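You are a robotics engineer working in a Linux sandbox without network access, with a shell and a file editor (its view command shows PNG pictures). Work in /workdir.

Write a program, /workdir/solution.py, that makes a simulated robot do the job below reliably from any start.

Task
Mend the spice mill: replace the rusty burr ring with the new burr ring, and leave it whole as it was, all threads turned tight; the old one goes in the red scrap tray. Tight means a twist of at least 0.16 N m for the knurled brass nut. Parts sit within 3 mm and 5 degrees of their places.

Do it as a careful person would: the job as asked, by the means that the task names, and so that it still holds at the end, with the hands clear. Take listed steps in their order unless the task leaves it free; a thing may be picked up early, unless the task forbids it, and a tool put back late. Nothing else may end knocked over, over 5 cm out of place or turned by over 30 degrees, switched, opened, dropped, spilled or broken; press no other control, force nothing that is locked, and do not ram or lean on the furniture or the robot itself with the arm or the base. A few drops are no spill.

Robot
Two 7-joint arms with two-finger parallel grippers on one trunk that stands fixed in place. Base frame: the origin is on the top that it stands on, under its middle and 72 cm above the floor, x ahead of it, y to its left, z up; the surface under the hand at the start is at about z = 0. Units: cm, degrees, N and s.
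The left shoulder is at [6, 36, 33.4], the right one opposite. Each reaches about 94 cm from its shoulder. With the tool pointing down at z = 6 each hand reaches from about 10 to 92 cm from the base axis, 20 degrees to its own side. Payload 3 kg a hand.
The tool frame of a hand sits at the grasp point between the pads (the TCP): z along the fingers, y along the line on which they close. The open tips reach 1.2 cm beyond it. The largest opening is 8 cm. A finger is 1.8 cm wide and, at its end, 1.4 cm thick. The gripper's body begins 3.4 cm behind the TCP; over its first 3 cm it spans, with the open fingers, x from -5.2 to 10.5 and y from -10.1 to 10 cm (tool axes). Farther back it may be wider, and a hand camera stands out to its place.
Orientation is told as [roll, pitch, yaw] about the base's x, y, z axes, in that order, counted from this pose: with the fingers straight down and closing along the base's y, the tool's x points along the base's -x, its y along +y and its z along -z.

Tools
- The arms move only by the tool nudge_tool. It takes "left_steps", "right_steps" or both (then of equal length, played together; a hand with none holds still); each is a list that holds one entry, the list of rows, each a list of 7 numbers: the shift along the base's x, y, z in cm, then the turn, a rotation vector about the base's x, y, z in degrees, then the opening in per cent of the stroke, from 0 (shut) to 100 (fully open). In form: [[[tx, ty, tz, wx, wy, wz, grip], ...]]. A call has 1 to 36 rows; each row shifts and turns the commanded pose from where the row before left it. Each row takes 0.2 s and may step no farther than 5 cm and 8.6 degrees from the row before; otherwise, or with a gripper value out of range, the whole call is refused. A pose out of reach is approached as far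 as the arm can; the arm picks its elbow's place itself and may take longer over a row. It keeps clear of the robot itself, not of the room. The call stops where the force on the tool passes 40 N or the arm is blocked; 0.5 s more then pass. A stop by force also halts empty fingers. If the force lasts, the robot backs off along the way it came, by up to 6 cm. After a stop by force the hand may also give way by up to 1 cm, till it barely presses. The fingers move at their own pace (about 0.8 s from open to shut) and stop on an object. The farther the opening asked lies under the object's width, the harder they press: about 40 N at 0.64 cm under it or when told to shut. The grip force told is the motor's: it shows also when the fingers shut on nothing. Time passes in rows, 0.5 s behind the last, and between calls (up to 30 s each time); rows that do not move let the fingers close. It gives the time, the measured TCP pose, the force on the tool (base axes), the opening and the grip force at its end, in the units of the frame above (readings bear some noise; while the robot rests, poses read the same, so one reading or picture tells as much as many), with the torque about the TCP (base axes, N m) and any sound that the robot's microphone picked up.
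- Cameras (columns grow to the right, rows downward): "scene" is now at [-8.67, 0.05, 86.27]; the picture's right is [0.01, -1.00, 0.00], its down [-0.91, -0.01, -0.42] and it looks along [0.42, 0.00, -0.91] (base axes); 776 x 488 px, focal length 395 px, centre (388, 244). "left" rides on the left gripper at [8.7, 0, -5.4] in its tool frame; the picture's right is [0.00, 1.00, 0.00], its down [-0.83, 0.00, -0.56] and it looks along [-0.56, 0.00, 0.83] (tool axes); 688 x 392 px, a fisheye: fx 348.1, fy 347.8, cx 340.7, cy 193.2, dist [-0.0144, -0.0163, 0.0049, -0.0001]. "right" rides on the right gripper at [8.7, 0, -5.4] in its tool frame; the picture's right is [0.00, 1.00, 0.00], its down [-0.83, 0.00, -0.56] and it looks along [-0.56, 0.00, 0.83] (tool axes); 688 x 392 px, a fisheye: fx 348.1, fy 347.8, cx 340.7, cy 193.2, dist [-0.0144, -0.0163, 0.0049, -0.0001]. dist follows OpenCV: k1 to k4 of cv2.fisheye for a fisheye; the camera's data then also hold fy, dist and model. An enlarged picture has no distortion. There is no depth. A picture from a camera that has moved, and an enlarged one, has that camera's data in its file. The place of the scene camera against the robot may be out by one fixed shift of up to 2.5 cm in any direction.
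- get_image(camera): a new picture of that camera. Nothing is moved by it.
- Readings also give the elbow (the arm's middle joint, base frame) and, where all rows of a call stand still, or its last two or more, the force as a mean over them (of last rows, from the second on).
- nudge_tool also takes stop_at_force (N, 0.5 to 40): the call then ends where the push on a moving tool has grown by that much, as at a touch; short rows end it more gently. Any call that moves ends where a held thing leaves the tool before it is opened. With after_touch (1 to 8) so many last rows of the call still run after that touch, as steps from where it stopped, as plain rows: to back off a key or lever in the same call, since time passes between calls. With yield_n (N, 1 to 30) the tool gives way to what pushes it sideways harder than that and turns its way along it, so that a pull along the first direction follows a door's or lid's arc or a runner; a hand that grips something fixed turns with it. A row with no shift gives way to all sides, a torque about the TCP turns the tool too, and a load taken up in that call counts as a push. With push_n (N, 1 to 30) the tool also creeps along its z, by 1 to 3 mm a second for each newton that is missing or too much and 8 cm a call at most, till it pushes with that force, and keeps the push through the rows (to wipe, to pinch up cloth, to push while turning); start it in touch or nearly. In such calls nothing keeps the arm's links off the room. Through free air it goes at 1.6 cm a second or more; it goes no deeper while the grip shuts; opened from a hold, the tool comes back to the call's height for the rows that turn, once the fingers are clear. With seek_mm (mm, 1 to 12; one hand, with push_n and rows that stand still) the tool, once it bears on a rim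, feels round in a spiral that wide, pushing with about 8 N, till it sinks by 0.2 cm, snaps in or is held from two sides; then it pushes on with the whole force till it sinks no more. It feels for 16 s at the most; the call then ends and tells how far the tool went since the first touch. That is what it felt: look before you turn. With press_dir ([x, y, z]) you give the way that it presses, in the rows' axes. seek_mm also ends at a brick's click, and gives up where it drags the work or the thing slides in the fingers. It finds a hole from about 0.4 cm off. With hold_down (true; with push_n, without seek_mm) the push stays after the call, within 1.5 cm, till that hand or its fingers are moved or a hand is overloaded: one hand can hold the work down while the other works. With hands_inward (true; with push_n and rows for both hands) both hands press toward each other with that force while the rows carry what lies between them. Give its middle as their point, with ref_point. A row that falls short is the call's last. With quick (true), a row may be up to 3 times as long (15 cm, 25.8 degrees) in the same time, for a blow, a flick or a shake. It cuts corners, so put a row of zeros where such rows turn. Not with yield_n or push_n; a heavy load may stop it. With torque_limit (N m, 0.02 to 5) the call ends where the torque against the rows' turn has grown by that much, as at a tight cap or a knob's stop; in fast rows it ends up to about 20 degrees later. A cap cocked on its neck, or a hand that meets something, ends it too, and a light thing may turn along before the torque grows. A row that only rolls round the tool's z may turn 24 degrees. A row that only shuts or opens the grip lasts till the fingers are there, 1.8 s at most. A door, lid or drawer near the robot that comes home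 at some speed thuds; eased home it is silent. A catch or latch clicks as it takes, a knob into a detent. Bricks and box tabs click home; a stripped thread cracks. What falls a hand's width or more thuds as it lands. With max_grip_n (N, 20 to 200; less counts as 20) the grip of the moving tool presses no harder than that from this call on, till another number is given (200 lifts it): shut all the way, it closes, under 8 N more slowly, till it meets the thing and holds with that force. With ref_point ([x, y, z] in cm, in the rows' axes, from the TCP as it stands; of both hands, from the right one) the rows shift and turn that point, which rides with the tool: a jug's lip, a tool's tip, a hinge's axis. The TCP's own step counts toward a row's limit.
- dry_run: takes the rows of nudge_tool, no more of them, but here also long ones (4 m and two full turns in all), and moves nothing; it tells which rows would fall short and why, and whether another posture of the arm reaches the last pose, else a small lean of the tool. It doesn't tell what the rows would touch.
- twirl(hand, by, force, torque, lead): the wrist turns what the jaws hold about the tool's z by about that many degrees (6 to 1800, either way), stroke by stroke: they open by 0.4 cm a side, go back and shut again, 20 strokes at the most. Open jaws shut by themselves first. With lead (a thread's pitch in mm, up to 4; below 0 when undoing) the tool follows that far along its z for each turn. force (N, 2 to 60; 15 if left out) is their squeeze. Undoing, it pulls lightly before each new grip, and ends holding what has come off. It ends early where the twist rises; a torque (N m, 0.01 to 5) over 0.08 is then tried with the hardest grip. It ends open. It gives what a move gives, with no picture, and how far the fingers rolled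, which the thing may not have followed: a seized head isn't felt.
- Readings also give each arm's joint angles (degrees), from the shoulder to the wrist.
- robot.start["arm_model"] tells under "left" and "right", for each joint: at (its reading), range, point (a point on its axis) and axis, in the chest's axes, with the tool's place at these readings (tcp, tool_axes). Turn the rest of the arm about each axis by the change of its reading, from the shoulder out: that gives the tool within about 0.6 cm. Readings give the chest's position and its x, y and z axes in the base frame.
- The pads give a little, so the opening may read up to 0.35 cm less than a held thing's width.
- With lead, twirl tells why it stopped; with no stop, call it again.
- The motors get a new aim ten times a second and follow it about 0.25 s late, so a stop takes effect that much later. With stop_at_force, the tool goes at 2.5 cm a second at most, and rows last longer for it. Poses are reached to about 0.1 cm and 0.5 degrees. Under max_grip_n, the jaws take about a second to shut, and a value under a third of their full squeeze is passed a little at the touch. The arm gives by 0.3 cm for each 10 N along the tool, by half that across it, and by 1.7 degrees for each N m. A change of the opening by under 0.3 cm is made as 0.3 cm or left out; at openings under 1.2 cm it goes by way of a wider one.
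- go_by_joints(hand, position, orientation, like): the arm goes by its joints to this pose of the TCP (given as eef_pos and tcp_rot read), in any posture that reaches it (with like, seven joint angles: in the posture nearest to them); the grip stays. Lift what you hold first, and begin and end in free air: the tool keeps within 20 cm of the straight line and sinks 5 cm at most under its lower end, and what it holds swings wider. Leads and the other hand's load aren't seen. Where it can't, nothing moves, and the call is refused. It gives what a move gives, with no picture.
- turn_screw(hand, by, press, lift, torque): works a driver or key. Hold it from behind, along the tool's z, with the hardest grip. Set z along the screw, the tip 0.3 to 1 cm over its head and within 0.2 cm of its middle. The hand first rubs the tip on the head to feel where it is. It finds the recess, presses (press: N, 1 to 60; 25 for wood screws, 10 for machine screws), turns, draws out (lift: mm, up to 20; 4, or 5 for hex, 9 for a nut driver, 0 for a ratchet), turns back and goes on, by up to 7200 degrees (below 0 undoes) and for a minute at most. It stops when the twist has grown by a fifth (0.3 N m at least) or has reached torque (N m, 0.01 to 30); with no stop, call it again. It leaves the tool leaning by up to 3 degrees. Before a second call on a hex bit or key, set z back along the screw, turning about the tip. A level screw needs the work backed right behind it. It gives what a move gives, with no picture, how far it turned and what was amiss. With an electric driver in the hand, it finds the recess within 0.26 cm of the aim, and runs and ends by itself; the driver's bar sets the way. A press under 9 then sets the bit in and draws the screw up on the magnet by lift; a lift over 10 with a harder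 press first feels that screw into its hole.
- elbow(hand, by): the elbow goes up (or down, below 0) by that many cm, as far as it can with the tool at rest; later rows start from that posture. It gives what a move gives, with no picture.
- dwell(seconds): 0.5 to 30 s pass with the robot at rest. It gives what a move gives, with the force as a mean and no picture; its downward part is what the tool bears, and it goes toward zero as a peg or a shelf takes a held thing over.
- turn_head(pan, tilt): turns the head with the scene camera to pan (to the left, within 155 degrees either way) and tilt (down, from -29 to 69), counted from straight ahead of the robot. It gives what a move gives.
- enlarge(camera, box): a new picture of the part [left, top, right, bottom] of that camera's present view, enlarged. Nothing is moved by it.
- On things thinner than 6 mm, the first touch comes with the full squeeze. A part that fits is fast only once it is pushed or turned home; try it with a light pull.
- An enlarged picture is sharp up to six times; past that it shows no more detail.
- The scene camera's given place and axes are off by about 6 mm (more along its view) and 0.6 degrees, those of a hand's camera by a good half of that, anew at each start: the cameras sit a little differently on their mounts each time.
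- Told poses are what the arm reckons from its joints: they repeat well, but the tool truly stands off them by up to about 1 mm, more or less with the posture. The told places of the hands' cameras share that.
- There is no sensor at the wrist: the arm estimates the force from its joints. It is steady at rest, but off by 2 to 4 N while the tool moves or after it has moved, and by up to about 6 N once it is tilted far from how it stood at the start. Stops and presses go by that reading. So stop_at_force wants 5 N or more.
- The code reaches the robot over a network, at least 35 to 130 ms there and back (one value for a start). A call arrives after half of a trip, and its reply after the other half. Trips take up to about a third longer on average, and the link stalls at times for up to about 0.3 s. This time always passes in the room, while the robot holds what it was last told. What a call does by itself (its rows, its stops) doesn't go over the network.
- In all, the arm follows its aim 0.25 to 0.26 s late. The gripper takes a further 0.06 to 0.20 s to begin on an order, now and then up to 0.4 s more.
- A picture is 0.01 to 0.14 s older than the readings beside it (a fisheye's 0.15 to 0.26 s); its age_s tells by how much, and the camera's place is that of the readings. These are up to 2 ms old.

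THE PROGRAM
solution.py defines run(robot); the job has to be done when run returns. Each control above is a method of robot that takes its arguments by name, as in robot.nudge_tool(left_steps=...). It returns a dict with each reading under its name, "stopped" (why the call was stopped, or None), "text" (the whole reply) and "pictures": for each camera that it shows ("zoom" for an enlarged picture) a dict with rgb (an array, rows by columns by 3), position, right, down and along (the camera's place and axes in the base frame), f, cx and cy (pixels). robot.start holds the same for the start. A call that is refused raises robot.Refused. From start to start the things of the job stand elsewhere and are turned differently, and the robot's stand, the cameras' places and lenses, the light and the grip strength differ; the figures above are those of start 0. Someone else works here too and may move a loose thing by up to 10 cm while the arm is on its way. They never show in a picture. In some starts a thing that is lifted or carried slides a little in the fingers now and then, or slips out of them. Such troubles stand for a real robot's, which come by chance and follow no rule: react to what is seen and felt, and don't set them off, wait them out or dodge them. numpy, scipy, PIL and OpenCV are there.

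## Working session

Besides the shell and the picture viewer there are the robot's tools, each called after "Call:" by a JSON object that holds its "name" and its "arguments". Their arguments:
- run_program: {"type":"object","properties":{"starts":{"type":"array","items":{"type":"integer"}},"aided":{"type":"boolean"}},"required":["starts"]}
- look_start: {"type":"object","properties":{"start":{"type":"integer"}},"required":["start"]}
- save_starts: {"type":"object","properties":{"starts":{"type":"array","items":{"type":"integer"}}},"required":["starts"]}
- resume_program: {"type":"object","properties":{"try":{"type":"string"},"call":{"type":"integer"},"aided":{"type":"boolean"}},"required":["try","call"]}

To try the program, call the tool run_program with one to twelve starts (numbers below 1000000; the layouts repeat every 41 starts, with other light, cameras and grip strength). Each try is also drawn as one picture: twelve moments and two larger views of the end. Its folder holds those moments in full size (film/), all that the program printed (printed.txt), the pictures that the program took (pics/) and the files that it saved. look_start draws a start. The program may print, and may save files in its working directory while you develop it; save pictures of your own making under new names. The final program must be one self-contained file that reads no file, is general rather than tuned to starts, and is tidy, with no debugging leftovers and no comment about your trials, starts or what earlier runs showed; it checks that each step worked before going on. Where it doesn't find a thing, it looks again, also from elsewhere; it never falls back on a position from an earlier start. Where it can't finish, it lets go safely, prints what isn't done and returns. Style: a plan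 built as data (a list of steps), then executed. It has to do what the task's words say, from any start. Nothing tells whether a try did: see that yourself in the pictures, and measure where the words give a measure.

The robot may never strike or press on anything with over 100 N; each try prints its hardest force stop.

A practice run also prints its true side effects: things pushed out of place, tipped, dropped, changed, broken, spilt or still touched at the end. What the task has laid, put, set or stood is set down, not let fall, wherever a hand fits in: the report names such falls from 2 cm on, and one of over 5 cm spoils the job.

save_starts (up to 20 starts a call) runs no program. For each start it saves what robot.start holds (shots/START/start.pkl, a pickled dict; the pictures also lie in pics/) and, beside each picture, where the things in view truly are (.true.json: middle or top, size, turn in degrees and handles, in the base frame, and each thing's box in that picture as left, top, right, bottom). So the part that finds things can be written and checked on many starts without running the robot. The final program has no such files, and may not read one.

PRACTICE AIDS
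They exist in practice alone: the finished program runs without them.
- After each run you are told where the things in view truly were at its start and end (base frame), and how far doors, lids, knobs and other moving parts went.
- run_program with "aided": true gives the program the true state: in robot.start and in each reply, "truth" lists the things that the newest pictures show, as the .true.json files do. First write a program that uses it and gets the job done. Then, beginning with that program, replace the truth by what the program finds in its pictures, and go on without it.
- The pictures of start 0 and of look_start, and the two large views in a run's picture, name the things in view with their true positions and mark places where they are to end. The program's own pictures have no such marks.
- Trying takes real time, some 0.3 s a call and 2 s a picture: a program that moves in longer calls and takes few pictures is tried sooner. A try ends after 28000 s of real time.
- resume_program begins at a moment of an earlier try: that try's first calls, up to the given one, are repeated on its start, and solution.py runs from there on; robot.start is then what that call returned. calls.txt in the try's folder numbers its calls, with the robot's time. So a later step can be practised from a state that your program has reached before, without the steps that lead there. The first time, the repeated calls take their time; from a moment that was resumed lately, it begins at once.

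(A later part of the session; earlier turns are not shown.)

```bash
cd /workdir && cat src/p2.py
```

```text
# -------------------------------------------------------------------- vision

CHANCE = 0.3    # the share of a shape's edges that a picture may bear out by chance


class View:
    """A picture with its camera, which sits at `mount` on the tool that carries it.

    `blinds` are the (shape, pose) pairs that ride on the tool and stand in the picture.
    """

    EDGE = 0.035    # the slope of log brightness, per pixel, that counts as a clear edge

    def __init__(self, shot, tool=ORIGIN, mount=None, blinds=()):
        told = Pose(np.array(shot["position"], float),
                    np.column_stack([shot[key] for key in ("right", "down", "along")]))
        self.shot, self.tool, self.mount, self.blinds = shot, tool, mount or tool.inverse() @ told, blinds
        self.rgb = np.ascontiguousarray(shot["rgb"], np.uint8)
        self.size = np.array(self.rgb.shape[1::-1])
        self.tone = cv2.GaussianBlur(np.log(self.rgb.astype(np.float32) + 30), (0, 0), 1.0)
        self.maps = {}

    @property
    def eye(self):
        return self.tool.apply(self.mount.place)

    def project(self, points, mount=None):
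        x, y, z = np.moveaxis((self.tool @ (mount or self.mount)).local(points), -1, 0)
        scale = 1 / np.maximum(z, 1e-3)
        if self.shot.get("model") == "fisheye":
            radius = np.hypot(x, y) + 1e-9
            angle = np.minimum(np.arctan2(radius, z), 1.4)
            scale = angle * np.polyval([*self.shot["dist"][::-1], 1], angle ** 2) / radius
        return np.stack([self.shot["cx"] + self.shot["f"] * scale * x,
                         self.shot["cy"] + self.shot.get("fy", self.shot["f"]) * scale * y], -1)

    def shows(self, pixels, border=3):
        return ((pixels >= border) & (pixels < self.size - 1 - border)).all(-1)

    def pixels_per_cm(self, point):
        return self.shot["f"] / np.linalg.norm(point - self.eye)

    def pick(self, picture, pixels):
        """The values of a picture of this view's size at the nearest pixels."""
        column, row = np.moveaxis(np.clip(np.rint(pixels), 0, self.size - 1).astype(int), -1, 0)
        return picture[row, column]

    def hidden(self, points, things):
        """Which of the points lie behind one of the (shape, pose) pairs."""
        hidden = np.zeros(len(points), bool)
        for shape, pose in things:
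            hidden |= shape.hides(pose.local(points), pose.local(self.eye))
        return hidden

    def outline(self, shape, pose, others=()):
        """The shape's edge points in sight: in its own frame, as pixels, and their normals."""
        points, ways = shape.edges(pose.local(self.eye))
        world = pose.apply(points)
        pixels = self.project(world)
        along = self.project(world + 0.01 * ways @ pose.axes.T) - pixels
        length = np.linalg.norm(along, axis=1)
        seen = self.shows(pixels) & (length > 0.002 * self.pixels_per_cm(pose.place))
        seen &= ~self.hidden(world, [(shape, pose), *others, *(blind for blind in self.blinds if blind[0] is not shape)])
        return points[seen], pixels[seen], along[seen, ::-1] * [1, -1] / length[seen, None]

    def edges_near(self, pixels, normals, reach):
        """For each pixel: how far along its normal the likeliest edge lies, and how clear it is."""
        steps = np.arange(-int(reach) - 3, int(reach) + 4)
        profile = 0
        for aside in (-2, 0, 2):
            at = (pixels + aside * normals[:, ::-1] * [1, -1])[:, None] + steps[:, None] * normals[:, None]
            profile = profile + cv2.remap(self.tone, at.astype(np.float32), None, cv2.INTER_LINEAR,
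                                          borderMode=cv2.BORDER_REPLICATE) / 3
        slope = np.sqrt(((profile[:, 2:] - profile[:, :-2]) ** 2).mean(2)) / 2
        before, here, after = slope[:, :-2], slope[:, 1:-1], slope[:, 2:]
        clear = np.tanh(here / self.EDGE) ** 2 * (here >= before) * (here > after)
        best = np.arange(len(pixels)), np.argmax(clear * np.exp(-2 * (steps[2:-2] / reach) ** 2), 1)
        bend = np.minimum(before[best] - 2 * here[best] + after[best], -1e-6)
        offset = steps[2:-2][best[1]] + np.clip((before[best] - after[best]) / (2 * bend), -0.5, 0.5)
        return offset, clear[best]

    def edge_maps(self, slack):
        """For eight directions: how clear an edge lies within `slack` pixels of each pixel."""
        size = 2 * max(1, int(slack)) + 1
        if size not in self.maps:
            gx, gy = (cv2.Sobel(self.tone, cv2.CV_32F, *order, scale=1 / 8) for order in ((1, 0), (0, 1)))
            xx, xy, yy = (cv2.GaussianBlur(t.mean(2), (0, 0), 1.0) for t in (gx * gx, gx * gy, gy * gy))
            maps = []
            for angle in np.arange(8) * np.pi / 8:
                c, s = np.cos(angle), np.sin(angle)
                across = np.maximum(c * c * xx + 2 * c * s * xy + s * s * yy, 0)
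                sharp = np.sqrt(across) - 2 * np.sqrt(np.maximum(xx + yy - across, 0))
                clear = np.tanh(np.maximum(sharp, 0) / self.EDGE).astype(np.float32)
                maps.append(cv2.dilate(clear, np.ones((size, size), np.uint8)))
            self.maps[size] = np.stack(maps, -1)
        return self.maps[size]


def direction_bins(normals):
    return np.rint(np.arctan2(normals[:, 1], normals[:, 0]) * 8 / np.pi).astype(int) % 8


def match(view, shape, pose, others=()):
    """The share of the shape's edges that the picture bears out; little, if little of it is in sight."""
    _, pixels, normals = view.outline(shape, pose, others)
    if len(pixels) < 8:
        return 0.0
    least = len(shape.edges(pose.local(view.eye))[0]) / 4
    slack = max(1.2, 0.04 * view.pixels_per_cm(pose.place))
    offset, clear = view.edges_near(pixels, normals, 2 * slack)
    return float(np.sum(clear * np.exp(-0.5 * (offset / slack) ** 2)) / max(len(pixels), least))


def search(view, shape, pose, radius, rise=0.0, taken=()):
    """The likeliest (score, pose) pairs of a shape that is shifted level by up to `radius`, upright by `rise`.

    It is not looked for in or behind the (shape, pose) pairs in `taken`.
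    """
    step = max(0.08, radius / 60)
    maps = view.edge_maps(0.6 * step * view.pixels_per_cm(pose.place))
    points, _, normals = view.outline(shape, pose)
    if len(points) < 20:
        return []
    keep = np.linspace(0, len(points) - 1, min(len(points), 120)).astype(int)
    span = np.arange(-radius, radius + step / 2, step)
    shifts = lattice(span, span, np.arange(-rise, rise + step / 2, step))
    score, directions = np.zeros(len(shifts)), direction_bins(normals[keep])
    weights = np.bincount(directions)[directions] ** -0.5       # one long edge alone is not to count for much
    for point, direction, weight in zip(pose.apply(points[keep]), directions, weights / weights.sum()):
        pixels = view.project(point + shifts)
        score += view.pick(maps[..., direction], pixels) * view.shows(pixels) * weight
    score = gaussian_filter(score.reshape(len(span), len(span), -1), 0.7).ravel()
    score[view.hidden(pose.apply(shape.ball()[0]) + shifts, taken)] = 0
    found = []
    for _ in range(3 + int(radius / 3)):
        shift = shifts[np.argmax(score)]
        found.append((score.max(), pose.shifted(shift)))
        score[np.linalg.norm(shifts - shift, axis=1) < 4 * step] = 0
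    return [lead for lead in found if lead[0] > 0]


def search_yaw(view, shape, pose, span, others=()):
    """The pose, turned about its axis by up to `span`, that suits the straight edges best."""
    turns = np.arange(-span, span + 1, 2.0)
    poses = [Pose(pose.place, pose.axes @ spin(by)) for by in turns]
    maps = view.edge_maps(0.04 * view.pixels_per_cm(pose.place))
    scores = []
    for turned in poses:
        _, pixels, normals = view.outline(shape.unround(), turned, others)
        bins = direction_bins(normals)
        scores.append((view.pick(maps, pixels)[np.arange(len(bins)), bins] - CHANCE).sum())
    return poses[int(np.argmax(np.convolve(scores, [1, 2, 1], "same") * np.where(np.abs(turns) < 9, 1.1, 1)))]


def fit(views, shape, pose, doubt, others=(), mount_doubt=(0,) * 6, reach=0.2):
    """Draws a shape onto the edges of the pictures and returns its pose and the camera's mount.

    `doubt` tells how far the given pose may be out in x, y, z and in its turns about them,
    `mount_doubt` the same for the camera; what has no doubt stays as it is.
    """
    doubts = np.array([*doubt, *mount_doubt], float)
    free = np.flatnonzero(doubts)
    first_mount = views[0].mount
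    pivot = pose.apply(UP * (shape.rims[0][1] if shape.rims else 0))

    def unpack(values):
        change = np.zeros(12)
        change[free] = values * doubts[free]
        rotation = turn(change[3:6])
        place = pivot + change[:3] + rotation @ (pose.place - pivot)
        return Pose(place, rotation @ pose.axes), first_mount @ Pose(change[6:9], turn(change[9:]))

    def misses(values):
        moved, mount = unpack(values)
        return np.concatenate([((view.project(moved.apply(points), mount) - goals) * normals).sum(1)
                               for view, points, goals, normals in pairs])

    values = np.zeros(len(free))
    for window in np.geomspace(reach, 0.06, 7):
        moved, mount = unpack(values)
        pairs, weights, widths = [], [], []
        for view in views:
            view.mount = mount
            points, pixels, normals = view.outline(shape, moved, others)
            if len(points) < 20:
                continue
            scale = view.pixels_per_cm(pivot)
            width = max(2.5, window * scale)
            offset, clear = view.edges_near(pixels, normals, width)
            pairs.append((view, points, pixels + offset[:, None] * normals, normals))
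            weights.append(clear * 30 / len(points) / max(0.4, 0.015 * scale) ** 2)
            widths.append(np.full(len(points), 0.4 * width))
        if not pairs:
            break
        weights, widths = np.concatenate(weights), np.concatenate(widths)
        for _ in range(3):
            miss = misses(values)
            slopes = np.column_stack([(misses(values + 0.01 * unit) - miss) / 0.01 for unit in np.eye(len(free))])
            weighted = slopes.T * (weights / (1 + (miss / widths) ** 2) ** 2)
            values = values - np.linalg.solve(weighted @ slopes + np.eye(len(free)), weighted @ miss + values)
    return unpack(values)


def mount_from_fingers(view):
    """Where a hand's camera sits, as told by the fingers in its picture."""
    shape = view.blinds[0][0]
    poses = [fit([view], shape, pose, (0.3, 0.3, 0.3, 0, 0, 0), reach=0.12)[0]
             for _, pose in search(view, shape, view.tool, 1.2, rise=1.2)]
    quality, seen = best_of((match(view, shape, pose), pose) for pose in poses)
    return seen.inverse() @ view.tool @ view.mount if quality > 0.4 else view.mount


def locate(view, shape, guess, radius, yaw_span=0, others=(), taken=(), rise=0.0):
    """How well the picture shows an upright shape near the guess, and its pose; `others` may hide it."""
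    def turned(pose):
        pose = search_yaw(view, shape, pose, yaw_span, others)
        return fit([view], shape, pose, (0.2, 0.2, 0.1, 0, 0, 3), others, reach=0.12)[0]

    plain = shape.round()
    poses = [fit([view], plain, pose, (0.3, 0.3, 0.1 + rise / 4, 0, 0, 0), others, reach=0.25)[0]
             for _, pose in search(view, plain, guess, radius, rise, taken)]
    results = [(match(view, plain, pose, others), pose) for pose in poses]
    if yaw_span:
        poses = [turned(pose) for quality, pose in results if quality > 0.6 * best_of(results)[0]]
        results = [(match(view, shape, pose, others), pose) for pose in poses]
    return best_of(results)


def locate_tipped(view, shape, rest, place, radius, others=(), taken=()):
    """The likeliest (match, pose) pairs of a shape that rests otherwise than upright, turned any way."""
    yaws = range(0, 360, 10) if shape.lines or rest.lean < 179 else [0]
    leads = [lead for yaw in yaws for lead in search(view, shape, Pose(place, spin(yaw)) @ rest, radius, 0, taken)]
    doubt = (0.3, 0.3, 0.1, 3, 3, 6) if shape.lines else (0.3, 0.3, 0.1, 0, 0, 6 * (len(yaws) > 1))
    poses = []
    for _, pose in sorted(leads, key=lambda lead: -lead[0]):
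        if len(poses) < 4 + radius and sum(apart(pose, other) < 2.5 for other in poses) < 4:
            poses.append(pose)
    poses = [fit([view], shape, pose, doubt, others, reach=0.3)[0] for pose in poses]
    return [(match(view, shape, pose, others), pose) for pose in poses]


def locate_held(view, shape, guess, yaw_doubt):
    """How well the picture shows a shape between the fingers, where it may have slid or swivelled, and its pose."""
    def drawn(pose):
        level, _ = fit([view], shape, pose, (0.3, 0.3, 0.15, 0, 0, yaw_doubt), reach=0.35)
        leaning, _ = fit([view], shape, level, (0.2, 0.2, 0.15, 5, 5, yaw_doubt), reach=0.2)
        seen = leaning if (level.inverse() @ leaning).lean > 2.5 else level
        return match(view, shape, seen), seen

    quality, seen = drawn(guess)
    if quality < 0.6:
        swivelled = [view.tool @ Pose(np.zeros(3), turn([0, by, 0])) @ view.tool.inverse() @ guess
                     for by in range(-40, 41, 10)]
        rival = best_of(drawn(lead) for pose in swivelled for _, lead in search(view, shape, pose, 0.9, 0.9)[:2])
        if rival[0] > quality + 0.1:
            return rival
    return quality, seen


def evidence(view, shape, pose, others=()):
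    """By how many edge points the picture speaks for a pose rather than against it."""
    return (match(view, shape, pose, others) - CHANCE) * len(view.outline(shape, pose, others)[0]) if pose else -np.inf


# ------------------------------------------------- the table, seen from above

CELL = 0.5
MAP_X, MAP_Y = np.arange(-50, 120, CELL), np.arange(-125, 115, CELL)
MAP = lattice(MAP_X, MAP_Y, [0.0]).reshape(len(MAP_X), len(MAP_Y), 3)
UNSEEN, OTHER, WOOD, GREEN, RED = range(5)
TRAY_HALF, TRAY_HEIGHT, TRAY_FLOOR = np.array([5.5, 6.5]), 2.5, 0.4
LEAFLET_HALF, LEAFLET_HEIGHT = np.array([21.0, 9.65]), 26.5


def colours(view):
    """Sorts the pixels by colour, judged against the table's wood in the same picture."""
    red, green, blue = np.moveaxis(view.tone, -1, 0)
    warmth, redness = red - blue, red - green
    likely = (warmth > 0.3) & (warmth < 1.1) & (redness > 0.05) & (redness < 0.5 * warmth)
    if likely.mean() < 0.02:
        return np.full(red.shape, OTHER)
    warmth, redness = warmth - np.median(warmth[likely]), redness - np.median(redness[likely])
    return np.select([(warmth > -0.26) & (warmth < 0.35) & (np.abs(redness) < 0.17),
                      (redness < -0.33) & (green > blue - 0.03), (redness > 0.35) & (redness > warmth)],
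                     [WOOD, GREEN, RED], OTHER)


class Overhead:
    """The colours of one picture, laid out on level maps."""

    def __init__(self, view):
        self.view, self.colours, self.levels = view, colours(view), {}

    def at(self, z):
        if z not in self.levels:
            view, points = self.view, MAP + UP * z
            pixels = view.project(points)
            seen = view.shows(pixels)
            seen[seen] = ~view.hidden(points[seen], view.blinds)
            self.levels[z] = np.where(seen, view.pick(self.colours, pixels), UNSEEN)
        return self.levels[z]


def share(layer, points):
    """For each cell of a map: its mean over the points, counted from that cell."""
    cells = np.rint(points[:, :2] / CELL).astype(int)
    middle = np.abs(cells).max()
    kernel = np.zeros((2 * middle + 1,) * 2, np.float32)
    np.add.at(kernel, tuple((cells + middle).T), 1 / len(cells))
    return cv2.filter2D(layer.astype(np.float32), -1, kernel, borderType=cv2.BORDER_CONSTANT)


def annulus(inner, outer):
    return np.vstack([circle(radius) for radius in np.linspace(inner, outer, 4)])


def frame(half):
    """Points along a rectangle."""
    run = np.linspace(-1, 1, 15)
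    return np.vstack([lattice(run, [-1, 1], [0]), lattice([-1, 1], run, [0])]) * [*half, 0]


def peak(score):
    """The best score of a map and its place."""
    cell = np.unravel_index(np.argmax(score), score.shape)
    return float(score[cell]), MAP[cell]


def bare_table(overheads):
    """The cells in which some picture shows the table's wood."""
    wood = np.any([overhead.at(0) == WOOD for overhead in overheads], 0).astype(np.uint8)
    wood = cv2.morphologyEx(cv2.medianBlur(wood, 3), cv2.MORPH_OPEN, np.ones((5, 5)))
    _, labels, stats, _ = cv2.connectedComponentsWithStats(wood)
    return (wood > 0) & (stats[labels, cv2.CC_STAT_AREA] * CELL ** 2 > 300)


def table_sides(bare):
    """The table's four sides as (outward direction, distance from the origin), nearest first."""
    corners = cv2.boxPoints(cv2.minAreaRect(MAP[bare][:, :2].astype(np.float32)))
    outward = (corners + np.roll(corners, 1, 0)) / 2 - corners.mean(0)
    outward /= np.linalg.norm(outward, axis=1)[:, None]
    return sorted(((np.array([*way, 0.0]), float(way @ corner)) for way, corner in zip(outward, corners)),
                  key=lambda side: side[1])


def spot_leaflet(overheads, bare, inside):
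    """The leaflet stands like a tent: no picture shows wood through it, some show wood at its foot."""
    heights = (1.0, 9.0, 17.0, 25.0)
    solid = [~np.any([overhead.at(z) == WOOD for overhead in overheads], 0) for z in heights]
    length, depth = LEAFLET_HALF
    run = np.linspace(0.7 - length, length - 0.7, 30)
    foot = np.vstack([lattice(run, [-depth - 1.2], [0]), lattice([-length - 1.5, length + 1.5], np.linspace(-depth, 0, 8), [0])])
    results = []
    for yaw in np.arange(-180, 1, 3.0):
        score = share(bare, foot @ spin(yaw).T)
        for z, layer in zip(heights, solid):
            face = lattice(run, [0.5 - depth * (1 - z / LEAFLET_HEIGHT)], [0])
            score += share(layer & inside, face @ spin(yaw).T) * (0.7 if z == heights[0] else 0.1)
        value, place = peak(score)
        results.append((value, Pose(place, spin(yaw))))
    value, pose = best_of(results)
    return pose if value > 1.5 else None


def spot_tray(overhead):
    """How well the picture shows the red tray, and its pose."""
    layer, results = overhead.at(TRAY_HEIGHT - 0.5), []
    red = (layer == RED).astype(float) - (layer == WOOD)
    for yaw in np.arange(-90, 90, 5.0):
        within = np.vstack([frame(TRAY_HALF - 0.6), frame(TRAY_HALF / 2)]) @ spin(yaw).T
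        score = share(red, within) - 0.7 * share(red, frame(TRAY_HALF + 1.2) @ spin(yaw).T)
        value, place = peak(score * (share(layer == RED, within) > 0.15) / 1.7)
        results.append((value, Pose(place, spin(yaw))))
    return best_of(results)


def spot_mill(overhead, bare):
    """For each cell: how much it looks like the mill's green foot on the wood."""
    return share(overhead.at(1) == GREEN, annulus(4.2, 5.6)) * share(bare, annulus(7.5, 9))


def spot_ring(overhead, inside):
    """For each cell: how much it looks like a grey hoop with a darker middle, on the wood."""
    view, top = overhead.view, 2.2
    likely = inside & (share(overhead.at(top) == WOOD, annulus(3.0, 4.0)) > 0.5)
    middles, hoop, core = MAP[likely] + UP * top, 0, 0
    for way in circle(1, count=12):
        inner, rim, outer = (view.pick(view.tone, view.project(middles + r * way)) for r in (0.8, 1.85, 3.0))
        core += np.tanh((rim[:, 2] - inner[:, 2]) / 0.15) / 12
        hoop += np.tanh((outer[:, 0] - outer[:, 2] - rim[:, 0] + rim[:, 2]) / 0.15) / 12
    score = np.zeros(likely.shape)
    score[likely] = np.maximum(core, 0) * np.maximum(hoop, 0)
    return score
```

```bash
cd /workdir && cat src/p3.py src/p1.py; cat drops.py harness.py build.sh lg.sh
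```

```text
# ------------------------------------------------------- the arms in the room

LIFT = 10.0     # a hand comes straight down on its goal from this far above it
HAND = Shape(tubes=[(0, 4.5, -14, -9.5)],
             boxes=[((-0.9, -4.8, -3.4), (0.9, 4.8, 1.2)), ((-2, -10.2, -10), (2, 10.2, -3.4)),
                    ((-2, -8.5, -13), (2, 8.5, -11)), ((-5.2, -1.6, -8), (-3.2, 1.6, -4.5)),
                    ((4.5, -0.5, -8.7), (6.5, 0.5, -6.7)), ((7.6, -1.5, -7.8), (10.6, 1.5, -4.7))])
TABLE = Shape(boxes=[((-300, -300, -5), (300, 300, 0))]), ORIGIN
WALL = Shape(boxes=[((0, -300, 0), (50, 300, 200))])
ARM_BASE = Shape(tubes=[(0, 6.5, 0, 39)], boxes=[((-15.5, -9.5, 0), (3, 9.5, 2)), ((-15, -7, 0), (0, 7, 14))])
KEEP_OUT = Shape(tubes=[(0, 9.9, 0, 39)])     # the robot lets no hand closer to an arm's base
MAST = [(Shape(tubes=[(0, 4.7, 0, 5), (0, 4, 5, 9)],
               boxes=[((-3, -2.5, 9), (7.2, 2.5, 11)), ((-10, -3.2, 9), (-3, 3.2, 12.5))]), ORIGIN),
        (Shape(tubes=[(0, 2.2, 0, 70), (0, 8, 70, 82)]), Pose(UP * 11, turn([0, -7, 0])))]
TRAY = Shape(boxes=[((*-TRAY_HALF, 0), (*TRAY_HALF, TRAY_HEIGHT))])
LEAFLET = Shape(boxes=[((-LEAFLET_HALF[0] - 1, -depth - 1, 0), (LEAFLET_HALF[0] + 1, depth + 1, top))
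                       for depth, top in zip(np.linspace(1, 0.2, 5) * LEAFLET_HALF[1],
                                             np.linspace(0.2, 1, 5) * LEAFLET_HEIGHT)])


def clearance(room, points, radii=0.0):
    """For each set of points: its least distance from the (shape, pose) pairs of the room."""
    return (np.min([shape.distance(pose.local(points)) for shape, pose in room], 0) - radii).min(-1)


def least_height(axes):
    """How high above the table the TCP stays so that a hand with these axes does not touch it."""
    return 0.15 - (axes[..., 2, :] @ HAND.cloud().T).min(-1)


def crowding(gap, comfortable, least):
    """A cost that grows as a gap narrows and is endless below its least."""
    return np.where(gap < least, np.inf, 4 * np.clip(1 - gap / comfortable, 0, 1) ** 2)


class Arm:
    """The kinematics of one arm, for many postures at once, and its ways through a room."""

    RADII = np.array([7.0, 7.0, 6.5, 6.5, 7.0, 7.0, 6.5, 6.5, 6.0, 6.0, 6.0, 6.0, 5.5, 5.0])
    INBOARD = 4     # so many of the balls ride next to the arm's own base

    def __init__(self, start, side):
        model, chest = start["arm_model"][side], np.array(start["chest position"])
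        self.told, (self.low, self.high) = np.array(model["at"]), np.transpose(model["range"])
        self.pivots = model["point"] + chest
        self.axes = model["axis"] / np.linalg.norm(model["axis"], axis=1)[:, None]
        self.tcp = Pose(model["tcp"] + chest, np.transpose(model["tool_axes"]))
        self.base = ARM_BASE, Pose(self.pivots[0] * [1, 1, 0])
        self.trunk = [self.base, *((KEEP_OUT, Pose(self.pivots[0] * [1, way, 0])) for way in (1, -1))]
        self.chance = np.random.default_rng(0)

    def bearing(self, place):
        """The first joint's angle that faces a place."""
        x, y = np.moveaxis(place[..., :2] - self.pivots[0, :2], -1, 0)
        return np.degrees(np.arctan2(y, x)) * self.axes[0, 2]

    def forward(self, joints):
        """The TCP's places and axes, and each joint's pivots and axes."""
        rotation, shift = np.tile(np.eye(3), (len(joints), 1, 1)), np.zeros((len(joints), 3))
        pivots, axes = [], []
        for pivot, axis, angles in zip(self.pivots, self.axes, (joints - self.told).T):
            pivots.append(rotation @ pivot + shift)
            axes.append(rotation @ axis)
            rotation = rotation @ turn(angles[:, None] * axis)
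            shift = pivots[-1] - rotation @ pivot
        return rotation @ self.tcp.place + shift, rotation @ self.tcp.axes, np.stack(pivots, 1), np.stack(axes, 1)

    def tool(self, joints):
        return Pose(*(rows[0] for rows in self.forward(joints[None])[:2]))

    def solve(self, places, axes, joints, rounds=45, centring=0.3):
        """The postures next to the given ones that reach the poses, and the ease with which they do."""
        middle, half = (self.high + self.low) / 2, (self.high - self.low) / 2
        for left in range(rounds, 0, -1):
            tcp, tcp_axes, pivots, hinges = self.forward(joints)
            miss = np.hstack([(places - tcp) / 30, Rotation.from_matrix(axes @ tcp_axes.mT).as_rotvec()])[..., None]
            slopes = np.concatenate([np.cross(hinges, tcp[:, None] - pivots) / 30, hinges], 2).mT
            drift = -centring * (left > 8) * ((joints - middle) / half)[..., None] ** 5
            step = (drift + slopes.mT @ np.linalg.solve(slopes @ slopes.mT + 1e-3 * np.eye(6), miss - slopes @ drift))[..., 0]
            step *= 0.4 / np.maximum(np.abs(step).max(1, keepdims=True), 0.4)
            joints = joints + np.degrees(step)
            joints[:, :6] = np.clip(joints[:, :6], self.low[:6] + 1, self.high[:6] - 1)
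            joints[:, 6] = middle[6] + wrap(joints[:, 6] - middle[6])
        return joints, np.linalg.svd(slopes, compute_uv=False)[:, -1] * (np.abs(miss).max((1, 2)) < 2e-3)

    def balls(self, joints):
        """The middles of the balls that enclose the arm."""
        _, _, pivots, axes = self.forward(joints)
        shoulder, _, upper, elbow, wrist, _, flange = np.moveaxis(pivots, 1, 0)
        _, across_shoulder, _, across_elbow, forearm, across_wrist, roll = np.moveaxis(axes, 1, 0)
        along = forearm * ((elbow - wrist) * forearm).sum(1, keepdims=True)
        head = flange + roll * ((wrist - flange) * roll).sum(1, keepdims=True)
        return np.stack([shoulder + 6 * across_shoulder, shoulder - 6 * across_shoulder,
                         0.6 * shoulder + 0.4 * upper, 0.25 * shoulder + 0.75 * upper,
                         elbow + 4.5 * across_elbow, elbow - 4.5 * across_elbow, wrist + 0.85 * along,
                         wrist + 0.6 * along, wrist + 0.3 * along + 5 * across_wrist,
                         wrist + 0.3 * along - 5 * across_wrist, wrist + 5 * across_wrist,
                         wrist - 5 * across_wrist, head, (head + flange) / 2], 1)

    def obstacle(self, joints):
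        """This arm as something that the other one keeps clear of."""
        drums = [(Shape(tubes=[(0, r, -r, r)]), Pose(middle)) for middle, r in zip(self.balls(joints[None])[0], self.RADII)]
        return [self.base, *drums, (HAND, self.tool(joints))]

    def link_clearance(self, joints, room):
        balls = self.balls(joints)
        return np.minimum(clearance(room, balls, self.RADII),
                          clearance([self.base], balls[:, self.INBOARD:], self.RADII[self.INBOARD:]))

    def landings(self, goals, room, near, bulk):
        """For each goal of the TCP: the cost of coming down on it, and the best posture above it.

        The arm keeps clear of `room` and `near`; the hand, whose points are `bulk`, of `room` only.
        """
        rows = np.array([np.r_[goal.place, goal.axes.ravel()] for goal in goals])
        _, distinct, back = np.unique(rows.round(3), axis=0, return_index=True, return_inverse=True)
        places, axes = rows[distinct, :3], rows[distinct, 3:].reshape(-1, 3, 3)
        points = places[:, None] + bulk @ axes.mT
        costs = crowding(np.min([clearance(room + self.trunk, points + UP * z) for z in (0, LIFT / 2, LIFT)], 0), 4, 0.3)
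        costs[places[:, 2] < least_height(axes) - 0.35] = np.inf
        postures, free = np.zeros((len(places), 7)), np.flatnonzero(np.isfinite(costs))
        if not len(free):
            return costs[back], postures[back]
        seeds = lattice([0], [40], np.linspace(-90, 90, 11), [125], [-90, 0, 90], [55], [-45])
        which = np.repeat(free, len(seeds))
        joints = np.tile(seeds, (len(free), 1))
        joints[:, 0] = self.bearing(places[which]) - joints[:, 2]
        low = self.solve(places[which], axes[which], joints)
        high = self.solve(places[which] + UP * LIFT, axes[which], low[0], 12, 0)
        total = 0
        for joints, ease in (low, high):
            margin = np.minimum(joints - self.low, self.high - joints).min(1)
            total = total + (crowding(self.link_clearance(joints, room + near), 8, 1.5) + crowding(margin, 35, 7)
                             + crowding(ease, 0.3, 0.08) + (joints[:, 2] / 70) ** 2 + (joints[:, 4] / 150) ** 2) / 2
        best = np.argmin(total.reshape(len(free), -1), 1) + len(seeds) * np.arange(len(free))
        costs[free] += total[best]
        postures[free] = high[0][best]
        return costs[back], postures[back]

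    def passable(self, start, end, room, bulk):
        """Whether the joints may go straight from one posture to the other."""
        joints = np.linspace(start, end, 4 + int(np.abs(end - start).max() / 4))
        places, axes, _, _ = self.forward(joints)
        gap = np.minimum(self.link_clearance(joints, room),
                         clearance(room + self.trunk, places[:, None] + bulk @ axes.mT))
        gone = np.concatenate([[0], np.cumsum(np.linalg.norm(np.diff(places, axis=0), axis=1))])
        needed = np.minimum(4, np.minimum(gap[0] + 0.1 * gone, gap[-1] + 0.1 * (gone[-1] - gone)))
        return bool((gap >= 0.7 * needed - 0.1).all())

    def route(self, start, end, room, bulk):
        """The postures by way of which the arm gets from start to end without touching anything."""
        ends = np.array([start, end] * 3)
        places, axes, _, _ = self.forward(ends)
        lifted, _ = self.solve(places + np.repeat([6, 14, 24], 2)[:, None] * UP, axes, ends, 15, 0)
        bearings = [*self.bearing(places[:2]), (start[0] + end[0]) / 2]
        high = np.vstack([lattice(bearings, [lean], [0], [bend], [0], [90], [start[6], end[6]])
                          for lean, bend in ((-35, 125), (-10, 95), (10, 70))])
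        strays = lifted[4:].mean(0) + self.chance.normal(0, 30, (40, 7))
        nodes = np.vstack([start, end, np.clip(np.vstack([lifted, high, strays]), self.low + 8, self.high - 8)])
        lengths = np.linalg.norm((nodes[:, None] - nodes) * [1, 1, 1, 1, 0.5, 0.5, 0.3], axis=2) + 20
        ups = self.forward(nodes)[1][:, 2]
        lengths += 600 * (1 - (ups @ ups[:2].T).max(1))     # a hand that keeps its slant keeps its load
        cleared = set()
        while True:
            _, before = dijkstra(lengths, indices=0, return_predecessors=True)
            if before[1] < 0:
                raise OutOfReach("the arm has no clear way")
            path = [1]
            while path[0]:
                path.insert(0, before[path[0]])
            for a, b in zip(path, path[1:]):
                if (a, b) not in cleared and not self.passable(nodes[a], nodes[b], room, bulk):
                    lengths[a, b] = np.inf
                    break
                cleared.add((a, b))
            else:
                return nodes[path[1:]]
MILL = Shape(
    rims=[(6.0, 1.1), (3.9, 8.9), (3.8, 9.0), (2.47, 10.0), (2.17, 10.0)],
    sides=[(0.55, 11.5, 14.7)],
    lines=(both_sides(both_ends([((0.37, 2.14, 10.0), (0.37, 2.44, 10.0)), ((0.37, 2.44, 9.0), (0.37, 2.44, 10.0))]))
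           + both_sides([((3.7, 0.91, 5.48), (5.3, 0.91, 4.28))]) + rectangle(0.45, 0.45, 15.98)),
    tubes=[(0, 6.0, 0, 1.1), (0, 3.4, 0, 8.3), (0, 3.9, 8.3, 9.0), (2.17, 2.47, 9.0, 10.0),
           (0, 0.55, 9.0, 14.8), (0, 0.45, 14.8, 16.1), (0, 0.3, 16.1, 17.3)])
RING = Shape(
    rims=[(2.1, 2.25), (1.66, 2.25), (2.1, 0.0), (1.2, 0.0)],
    sides=[(2.1, 0.1, 2.2)],
    lines=both_sides(both_ends([((0.3, 2.1, 0.9), (0.3, 2.45, 0.9)), ((0.3, 2.45, 0.1), (0.3, 2.45, 0.9))])
                     + [((-0.3, 2.45, 0.9), (0.3, 2.45, 0.9))]),
    tubes=[(1.65, 2.1, 0, 2.25), (1.42, 2.1, 0, 1.1)],
    boxes=[((-0.3, 2.0, 0.1), (0.3, 2.45, 0.9)), ((-0.3, -2.45, 0.1), (0.3, -2.0, 0.9))])
HOPPER = Shape(
    rims=[(2.56, 5.28), (2.85, 5.3), (2.95, 5.08)],
    sides=[(2.88, 0.5, 4.7)],
    tubes=[(2.565, 2.87, 0, 5.3), (1.7, 2.6, 2.4, 2.6)])
KNOB = Shape(
    rims=[(0.7, 3.83)],
    sides=[(1.12, 1.5, 3.2)],
    tubes=[(0, 0.7, 0.4, 3.83), (0, 1.12, 1.5, 3.2)])
CRANK = Shape(
    rims=[(1.3, 1.35), (1.3, 0.0)],
    sides=[(1.3, 0.1, 1.3)],
    lines=rectangle(0.48, 0.48, 1.4) + both_sides([((1.5, 0.62, 0.42), (6.5, 0.62, 0.42))]),
    tubes=[(0.55, 1.3, 0, 1.4)],
    boxes=[((1.0, -0.62, 0.1), (8.3, 0.62, 0.42))],
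    limbs=[(KNOB, Pose.upright(7.55, 0))])
NUT = Shape(
    rims=[(1.335, 1.48), (1.39, 0.41)],
    sides=[(1.37, 0.45, 1.45)],
    tubes=[(0, 0.9, 0, 1.7), (0, 1.35, 0.4, 1.5)])


def fingers(gap):
    """The two fingers in the tool's frame."""
    y = gap / 2
    boxes = [((-1, y - 0.03, -0.58), (1, y + 1.28, 0.85)), ((-1, y + 0.7, -1.9), (1, y + 1.8, -0.58)),
             ((-1, y + 1.2, -3.4), (1, y + 2.8, -1.5))]
    return Shape(
        lines=both_sides([((1, y + 0.805, -0.65), (1, y + 0.805, 0.81)), ((1, y + 1.28, -0.65), (1, y + 1.28, 0.81)),
                          ((1, y, 0.81), (1, y + 0.8, 0.81)), ((-1, y, -0.58), (-1, y + 0.68, -0.58)),
                          ((1, y + 0.68, -0.65), (-1, y + 0.68, -0.58)), ((1, y + 1.4, -0.68), (1, y + 2.15, -1.9))]),
        boxes=[*boxes, *(((x0, -y1, z0), (x1, -y0, z1)) for (x0, y0, z0), (x1, y1, z1) in boxes)])


_D = {}
def _drop(hand, why):
    o = hand.opening
    key = hand.name + '_steps'
    hand.link.call('nudge_tool', **{key: [[[0,0,0,0,0,0, min(100, (hand.gap + 0.8) / 8 * 100)]]]})
    hand.link.call('nudge_tool', **{key: [[[0,0,0,0,0,0,0]]]})
    r = hand.link.call('dwell', seconds=1)
    print('FORCED DROP', why, hand.load.name, 'from', hand.held.place.round(1))
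    hand.link.call('get_image', camera='scene'); _truth()
def _setup(job):
    seed = int(abs(job.link.robot.start['left_eef_pos'][0] * 100 + job.link.robot.start['right_eef_pos'][1] * 7700)) + SALT
    g = np.random.default_rng(seed)
    for i in g.choice(len(CASES), NDROP, replace=False): _D[CASES[i]] = g.uniform(3, 9.5)
    _log('drops', _D)
HOOKS = {0: _setup}
_pick0 = Job.pick
def _pick(self, hand, part, *a):
    _D['from_mill'] = part.fitted
    return _pick0(self, hand, part, *a)
Job.pick = _pick
_rise0 = Hand.rise
def _rise(self):
    if self.load and _D.get('from_mill') and ('lift', self.load.name) in _D:
        h = _D.pop(('lift', self.load.name)); self.move(self.pose.raised(min(h, self.hover - self.pose.place[2])), 1.5); _drop(self, 'lift'); self.check_load()
    return _rise0(self)
Hand.rise = _rise
_ins0 = Job.insert
def _ins(self, hand, seat):
    if ('put', hand.load.name) in _D:
        h = _D.pop(('put', hand.load.name)); hand.move((seat @ hand.hold.inverse()).raised(h), 1.0); _drop(hand, 'put'); hand.check_load()
    return _ins0(self, hand, seat)
Job.insert = _ins
CASES = [('lift', n) for n in ('nut', 'crank', 'hopper', 'rusty ring')] + [('put', n) for n in ('new ring', 'hopper', 'crank', 'nut')]
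SALT, NDROP = 0, 3


# ======================= development harness (not part of the final program)
import pickle as _pk, time as _tm, io as _io, os as _os, sys as _sys, traceback as _tb
np.set_printoptions(precision=2, suppress=True, linewidth=200)
_G = globals(); _S = dict(calls=0, depth=0, truth={}, views=[])
class _P(_pk.Pickler):
    def persistent_id(s, o):
        if isinstance(o, type) and _G.get(o.__name__) is o and o.__module__ == Job.__module__: return o.__name__
        if o is _S.get('robot'): return '#robot'
        for n in ('RING', 'HOPPER', 'CRANK', 'NUT', 'MILL', 'KNOB'):
            if o is _G[n]: return n
    def reducer_override(s, o):
        if _G.get(type(o).__name__) is type(o) and type(o).__module__ == Job.__module__ and not isinstance(o, type):
            d = dict(o.__dict__)
            if type(o) is View: d['tone'] = None; d['maps'] = {}
            return object.__new__, (type(o),), d
        return NotImplemented
class _U(_pk.Unpickler):
    def persistent_load(s, n): return _S.get('robot') if n == '#robot' else _G[n]
def _dump(o, f):
    with open(f, 'wb') as h: _P(h).dump(o)
def _log(*a):
    with open('log.txt', 'a') as f: print(*a, file=f)
def _fp(p): return '(%.2f %.2f %.2f|%.1f^%.1f)' % (*p.place, p.yaw, min(p.lean, 180 - p.lean)) if isinstance(p, Pose) else str(p)
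_call = Link.call
def _logged(self, control, **a):
    before = _tm.process_time() - _S.get('cpu', _tm.process_time())
    try: r = _call(self, control, **a)
    except Setback as e: _log('  REFUSED', e, np.round(a.get('position', 0), 1), np.round(a.get('like', 0))); raise
    _S['calls'] += 1
    _S['cpu'] = _tm.process_time()
    if control == 'twirl' and not _S.get('keys'): _S['keys'] = 1; _log('keys', [k for k in r if not k.startswith(('left', 'right'))])
    for t in r.get('truth') or []: _S['truth'][t['name']] = t
    h = a.get('hand') or ('left' if 'left_steps' in a else 'right' if 'right_steps' in a else None)
    if h and control != 'dry_run':
        opt = {k: v for k, v in a.items() if k in ('stop_at_force', 'seek_mm', 'by', 'push_n', 'yield_n')}
        ex = [l for l in r['text'].split('\n') if 'joints allow' not in l and not l.startswith(('left_', 'right_', 'chest', 'head pan', 'time', 'truth', 'stops so far'))]
        _log('  #%d t%.0f' % (_S['calls'], r['time']), 'cpu%.1f' % before if before > 1 else '', control[:5], h[0], opt or '', r[h + '_eef_pos'], r[h + '_tcp_rot'], 'F', r[h + '_contact_force'], 'gap', r[h + '_finger_gap'],
             ('q %s d%.0f' % (np.round(r[h + '_joint angles']).astype(int), np.abs(r[h + '_joint angles'] - a['like']).max())) if 'like' in a else '', ' | '.join(ex)[:260])
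    elif control in ('enlarge', 'get_image'): _log('  #%d' % _S['calls'], control, a['camera'])
    return r
Link.call = _logged
def _wrapf(name, show):
    f = _G[name]
    def g(*a, **k):
        _S['depth'] += 1
        try: r = f(*a, **k)
        finally: _S['depth'] -= 1
        if not _S['depth']: _log('     ', name, show(a, r))
        return r
    _G[name] = g
_wrapf('locate', lambda a, r: '%s r%s -> %s q %.2f' % (_fp(a[2]), a[3], _fp(r[1]), r[0]))
_wrapf('locate_tipped', lambda a, r: 'lean %.0f r%.0f -> %s q %.2f' % (a[2].lean, a[4], _fp(best_of(r)[1]), best_of(r)[0]))
_wrapf('evidence', lambda a, r: 'match %.0f' % r)
_wrapf('locate_held', lambda a, r: '%s -> %s q %.2f' % (_fp(a[2]), _fp(r[1]), r[0]))
_wrapf('fit', lambda a, r: '%s -> %s' % (_fp(a[2]), _fp(r[0])))
_wrapf('match', lambda a, r: '%.2f' % r)
_wrapf('spot_tray', lambda a, r: '%.2f %s' % (r[0], _fp(r[1])))
_wrapf('mount_from_fingers', lambda a, r: r.place)
def _wrapm(cls, name):
    f = getattr(cls, name)
    def g(self, *a, **k):
        _log('>', name, *[getattr(x, 'name', _fp(x) if isinstance(x, Pose) else x if isinstance(x, str) else '') for x in a])
        r = f(self, *a, **k)
        if name == 'identify': _log('      -> %s lean %.0f way %.0f q %.2f' % (_fp(r[1]), r[1].lean, heading(r[1].axes[:, 2]), r[0]) if r[1] else None)
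        if name == 'check_hold' and a[0].load: _log('      hold: tcp in part', (lambda g: '%s tilt %.1f' % (_fp(g), np.degrees(np.arcsin(g.axes[2, 0]))))(a[0].hold.inverse()))
        return r
    setattr(cls, name, g)
for _n in ('pick', 'park', 'set_down', 'insert', 'check_hold', 'gauge', 'hunt', 'bring', 'recover', 'check_seat', 'identify', 'tighten'):
    if hasattr(Job, _n): _wrapm(Job, _n)
def _keep(name):
    f = getattr(Camera, name)
    def g(self, *a, **k):
        v = f(self, *a, **k)
        with open('views.pkl', 'ab') as h: _pk.dump(dict(call=_S['calls'], cam=self.name, tool=(v.tool.place, v.tool.axes), mount=(v.mount.place, v.mount.axes), shot={k: x for k, x in v.shot.items() if k != 'rgb'}, gap=getattr(self, 'gap', 0), load=(self.load.name, self.held.place, self.held.axes) if getattr(self, 'load', None) else None, truth=dict(_S['truth'])), h)
        return v
    setattr(Camera, name, g)
_keep('picture'); _keep('close_up')
def _truth():
    _log('   truth', *['%s %s %s%s;' % (n[:9], t.get('centre', t.get('top')), t['yaw'], '^%s' % t['tilt'] if t.get('tilt') else '') for n, t in _S['truth'].items()])
def _upgrade(job):
    old, job.parts = job.parts, make_parts()
    for n, p in job.parts.items():
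        for k in ('pose', 'on_mill', 'fitted', 'astray', 'trail'): setattr(p, k, getattr(old[n], k))
    for h in job.hands: h.arm = Arm(job.link.readings, h.name); h.width = getattr(h, 'width', 0); h.barred = getattr(h, 'barred', []); h.landing = getattr(h, 'landing', h.home)
    job.body = [*MAST, *(h.arm.base for h in job.hands)]
    job.walls = [(WALL, p) for _, p in job.walls]
def run(robot):
    _S['robot'] = robot; first = 0
    if robot.start['time'] < 1:
        job = Job(robot)
        for t in robot.start.get('truth') or []: _S['truth'][t['name']] = t
    else:
        with open(RESUME, 'rb') as h: job, first, _S['calls'] = _U(h).load()
        job.link.readings.update(robot.start); _upgrade(job); _S['resumed'] = True
        for t in robot.start.get('truth') or []: _S['truth'][t['name']] = t
    for done, step in list(enumerate(PLAN))[first:]:
        _dump((job, done, _S['calls']), 'step%d.pkl' % done); _log('==', done, step[0], 'calls', _S['calls']); _truth()
        if done >= STOP: return
        if done in HOOKS and (_S.get('resumed') or not RESUME) and HOOKS[done](job): return
        try: ok = attempt(job, *step)
        except Exception: _log(_tb.format_exc()); raise
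        if not ok:
            print('NOT DONE at', step[0])
            give_up(job, PLAN[done:])
            return
    _truth(); print('done', job.link.readings['time'])
_print = print
def print(*a, **k):
    _print(*a, **k)
    if 'file' not in k: _log('!!', *a)
RESUME, STOP, HOOKS = None, 99, {}
#!/bin/sh
# build.sh final | build.sh dev [extra python]
cd /workdir
if [ "$1" = final ]; then cat src/p*.py > solution.py; else cat src/p*.py harness.py > solution.py; echo "$2" >> solution.py; fi
python -c "import ast;ast.parse(open('solution.py').read())"; wc -l solution.py
#!/bin/sh
# lg.sh RUN [from-step] [to-step]  : compact log
awk -v a="${2:-0}" -v b="${3:-99}" '/^== /{s=$2} s>=a && s<=b' runs/$1/log.txt | sed -E 's/\| ?[a-z ]*joints allow a turn[^|]*//g; s/(left|right) joints allow.*//; s/ +/ /g; s/\[ /[/g' | cut -c1-${W:-210}
```

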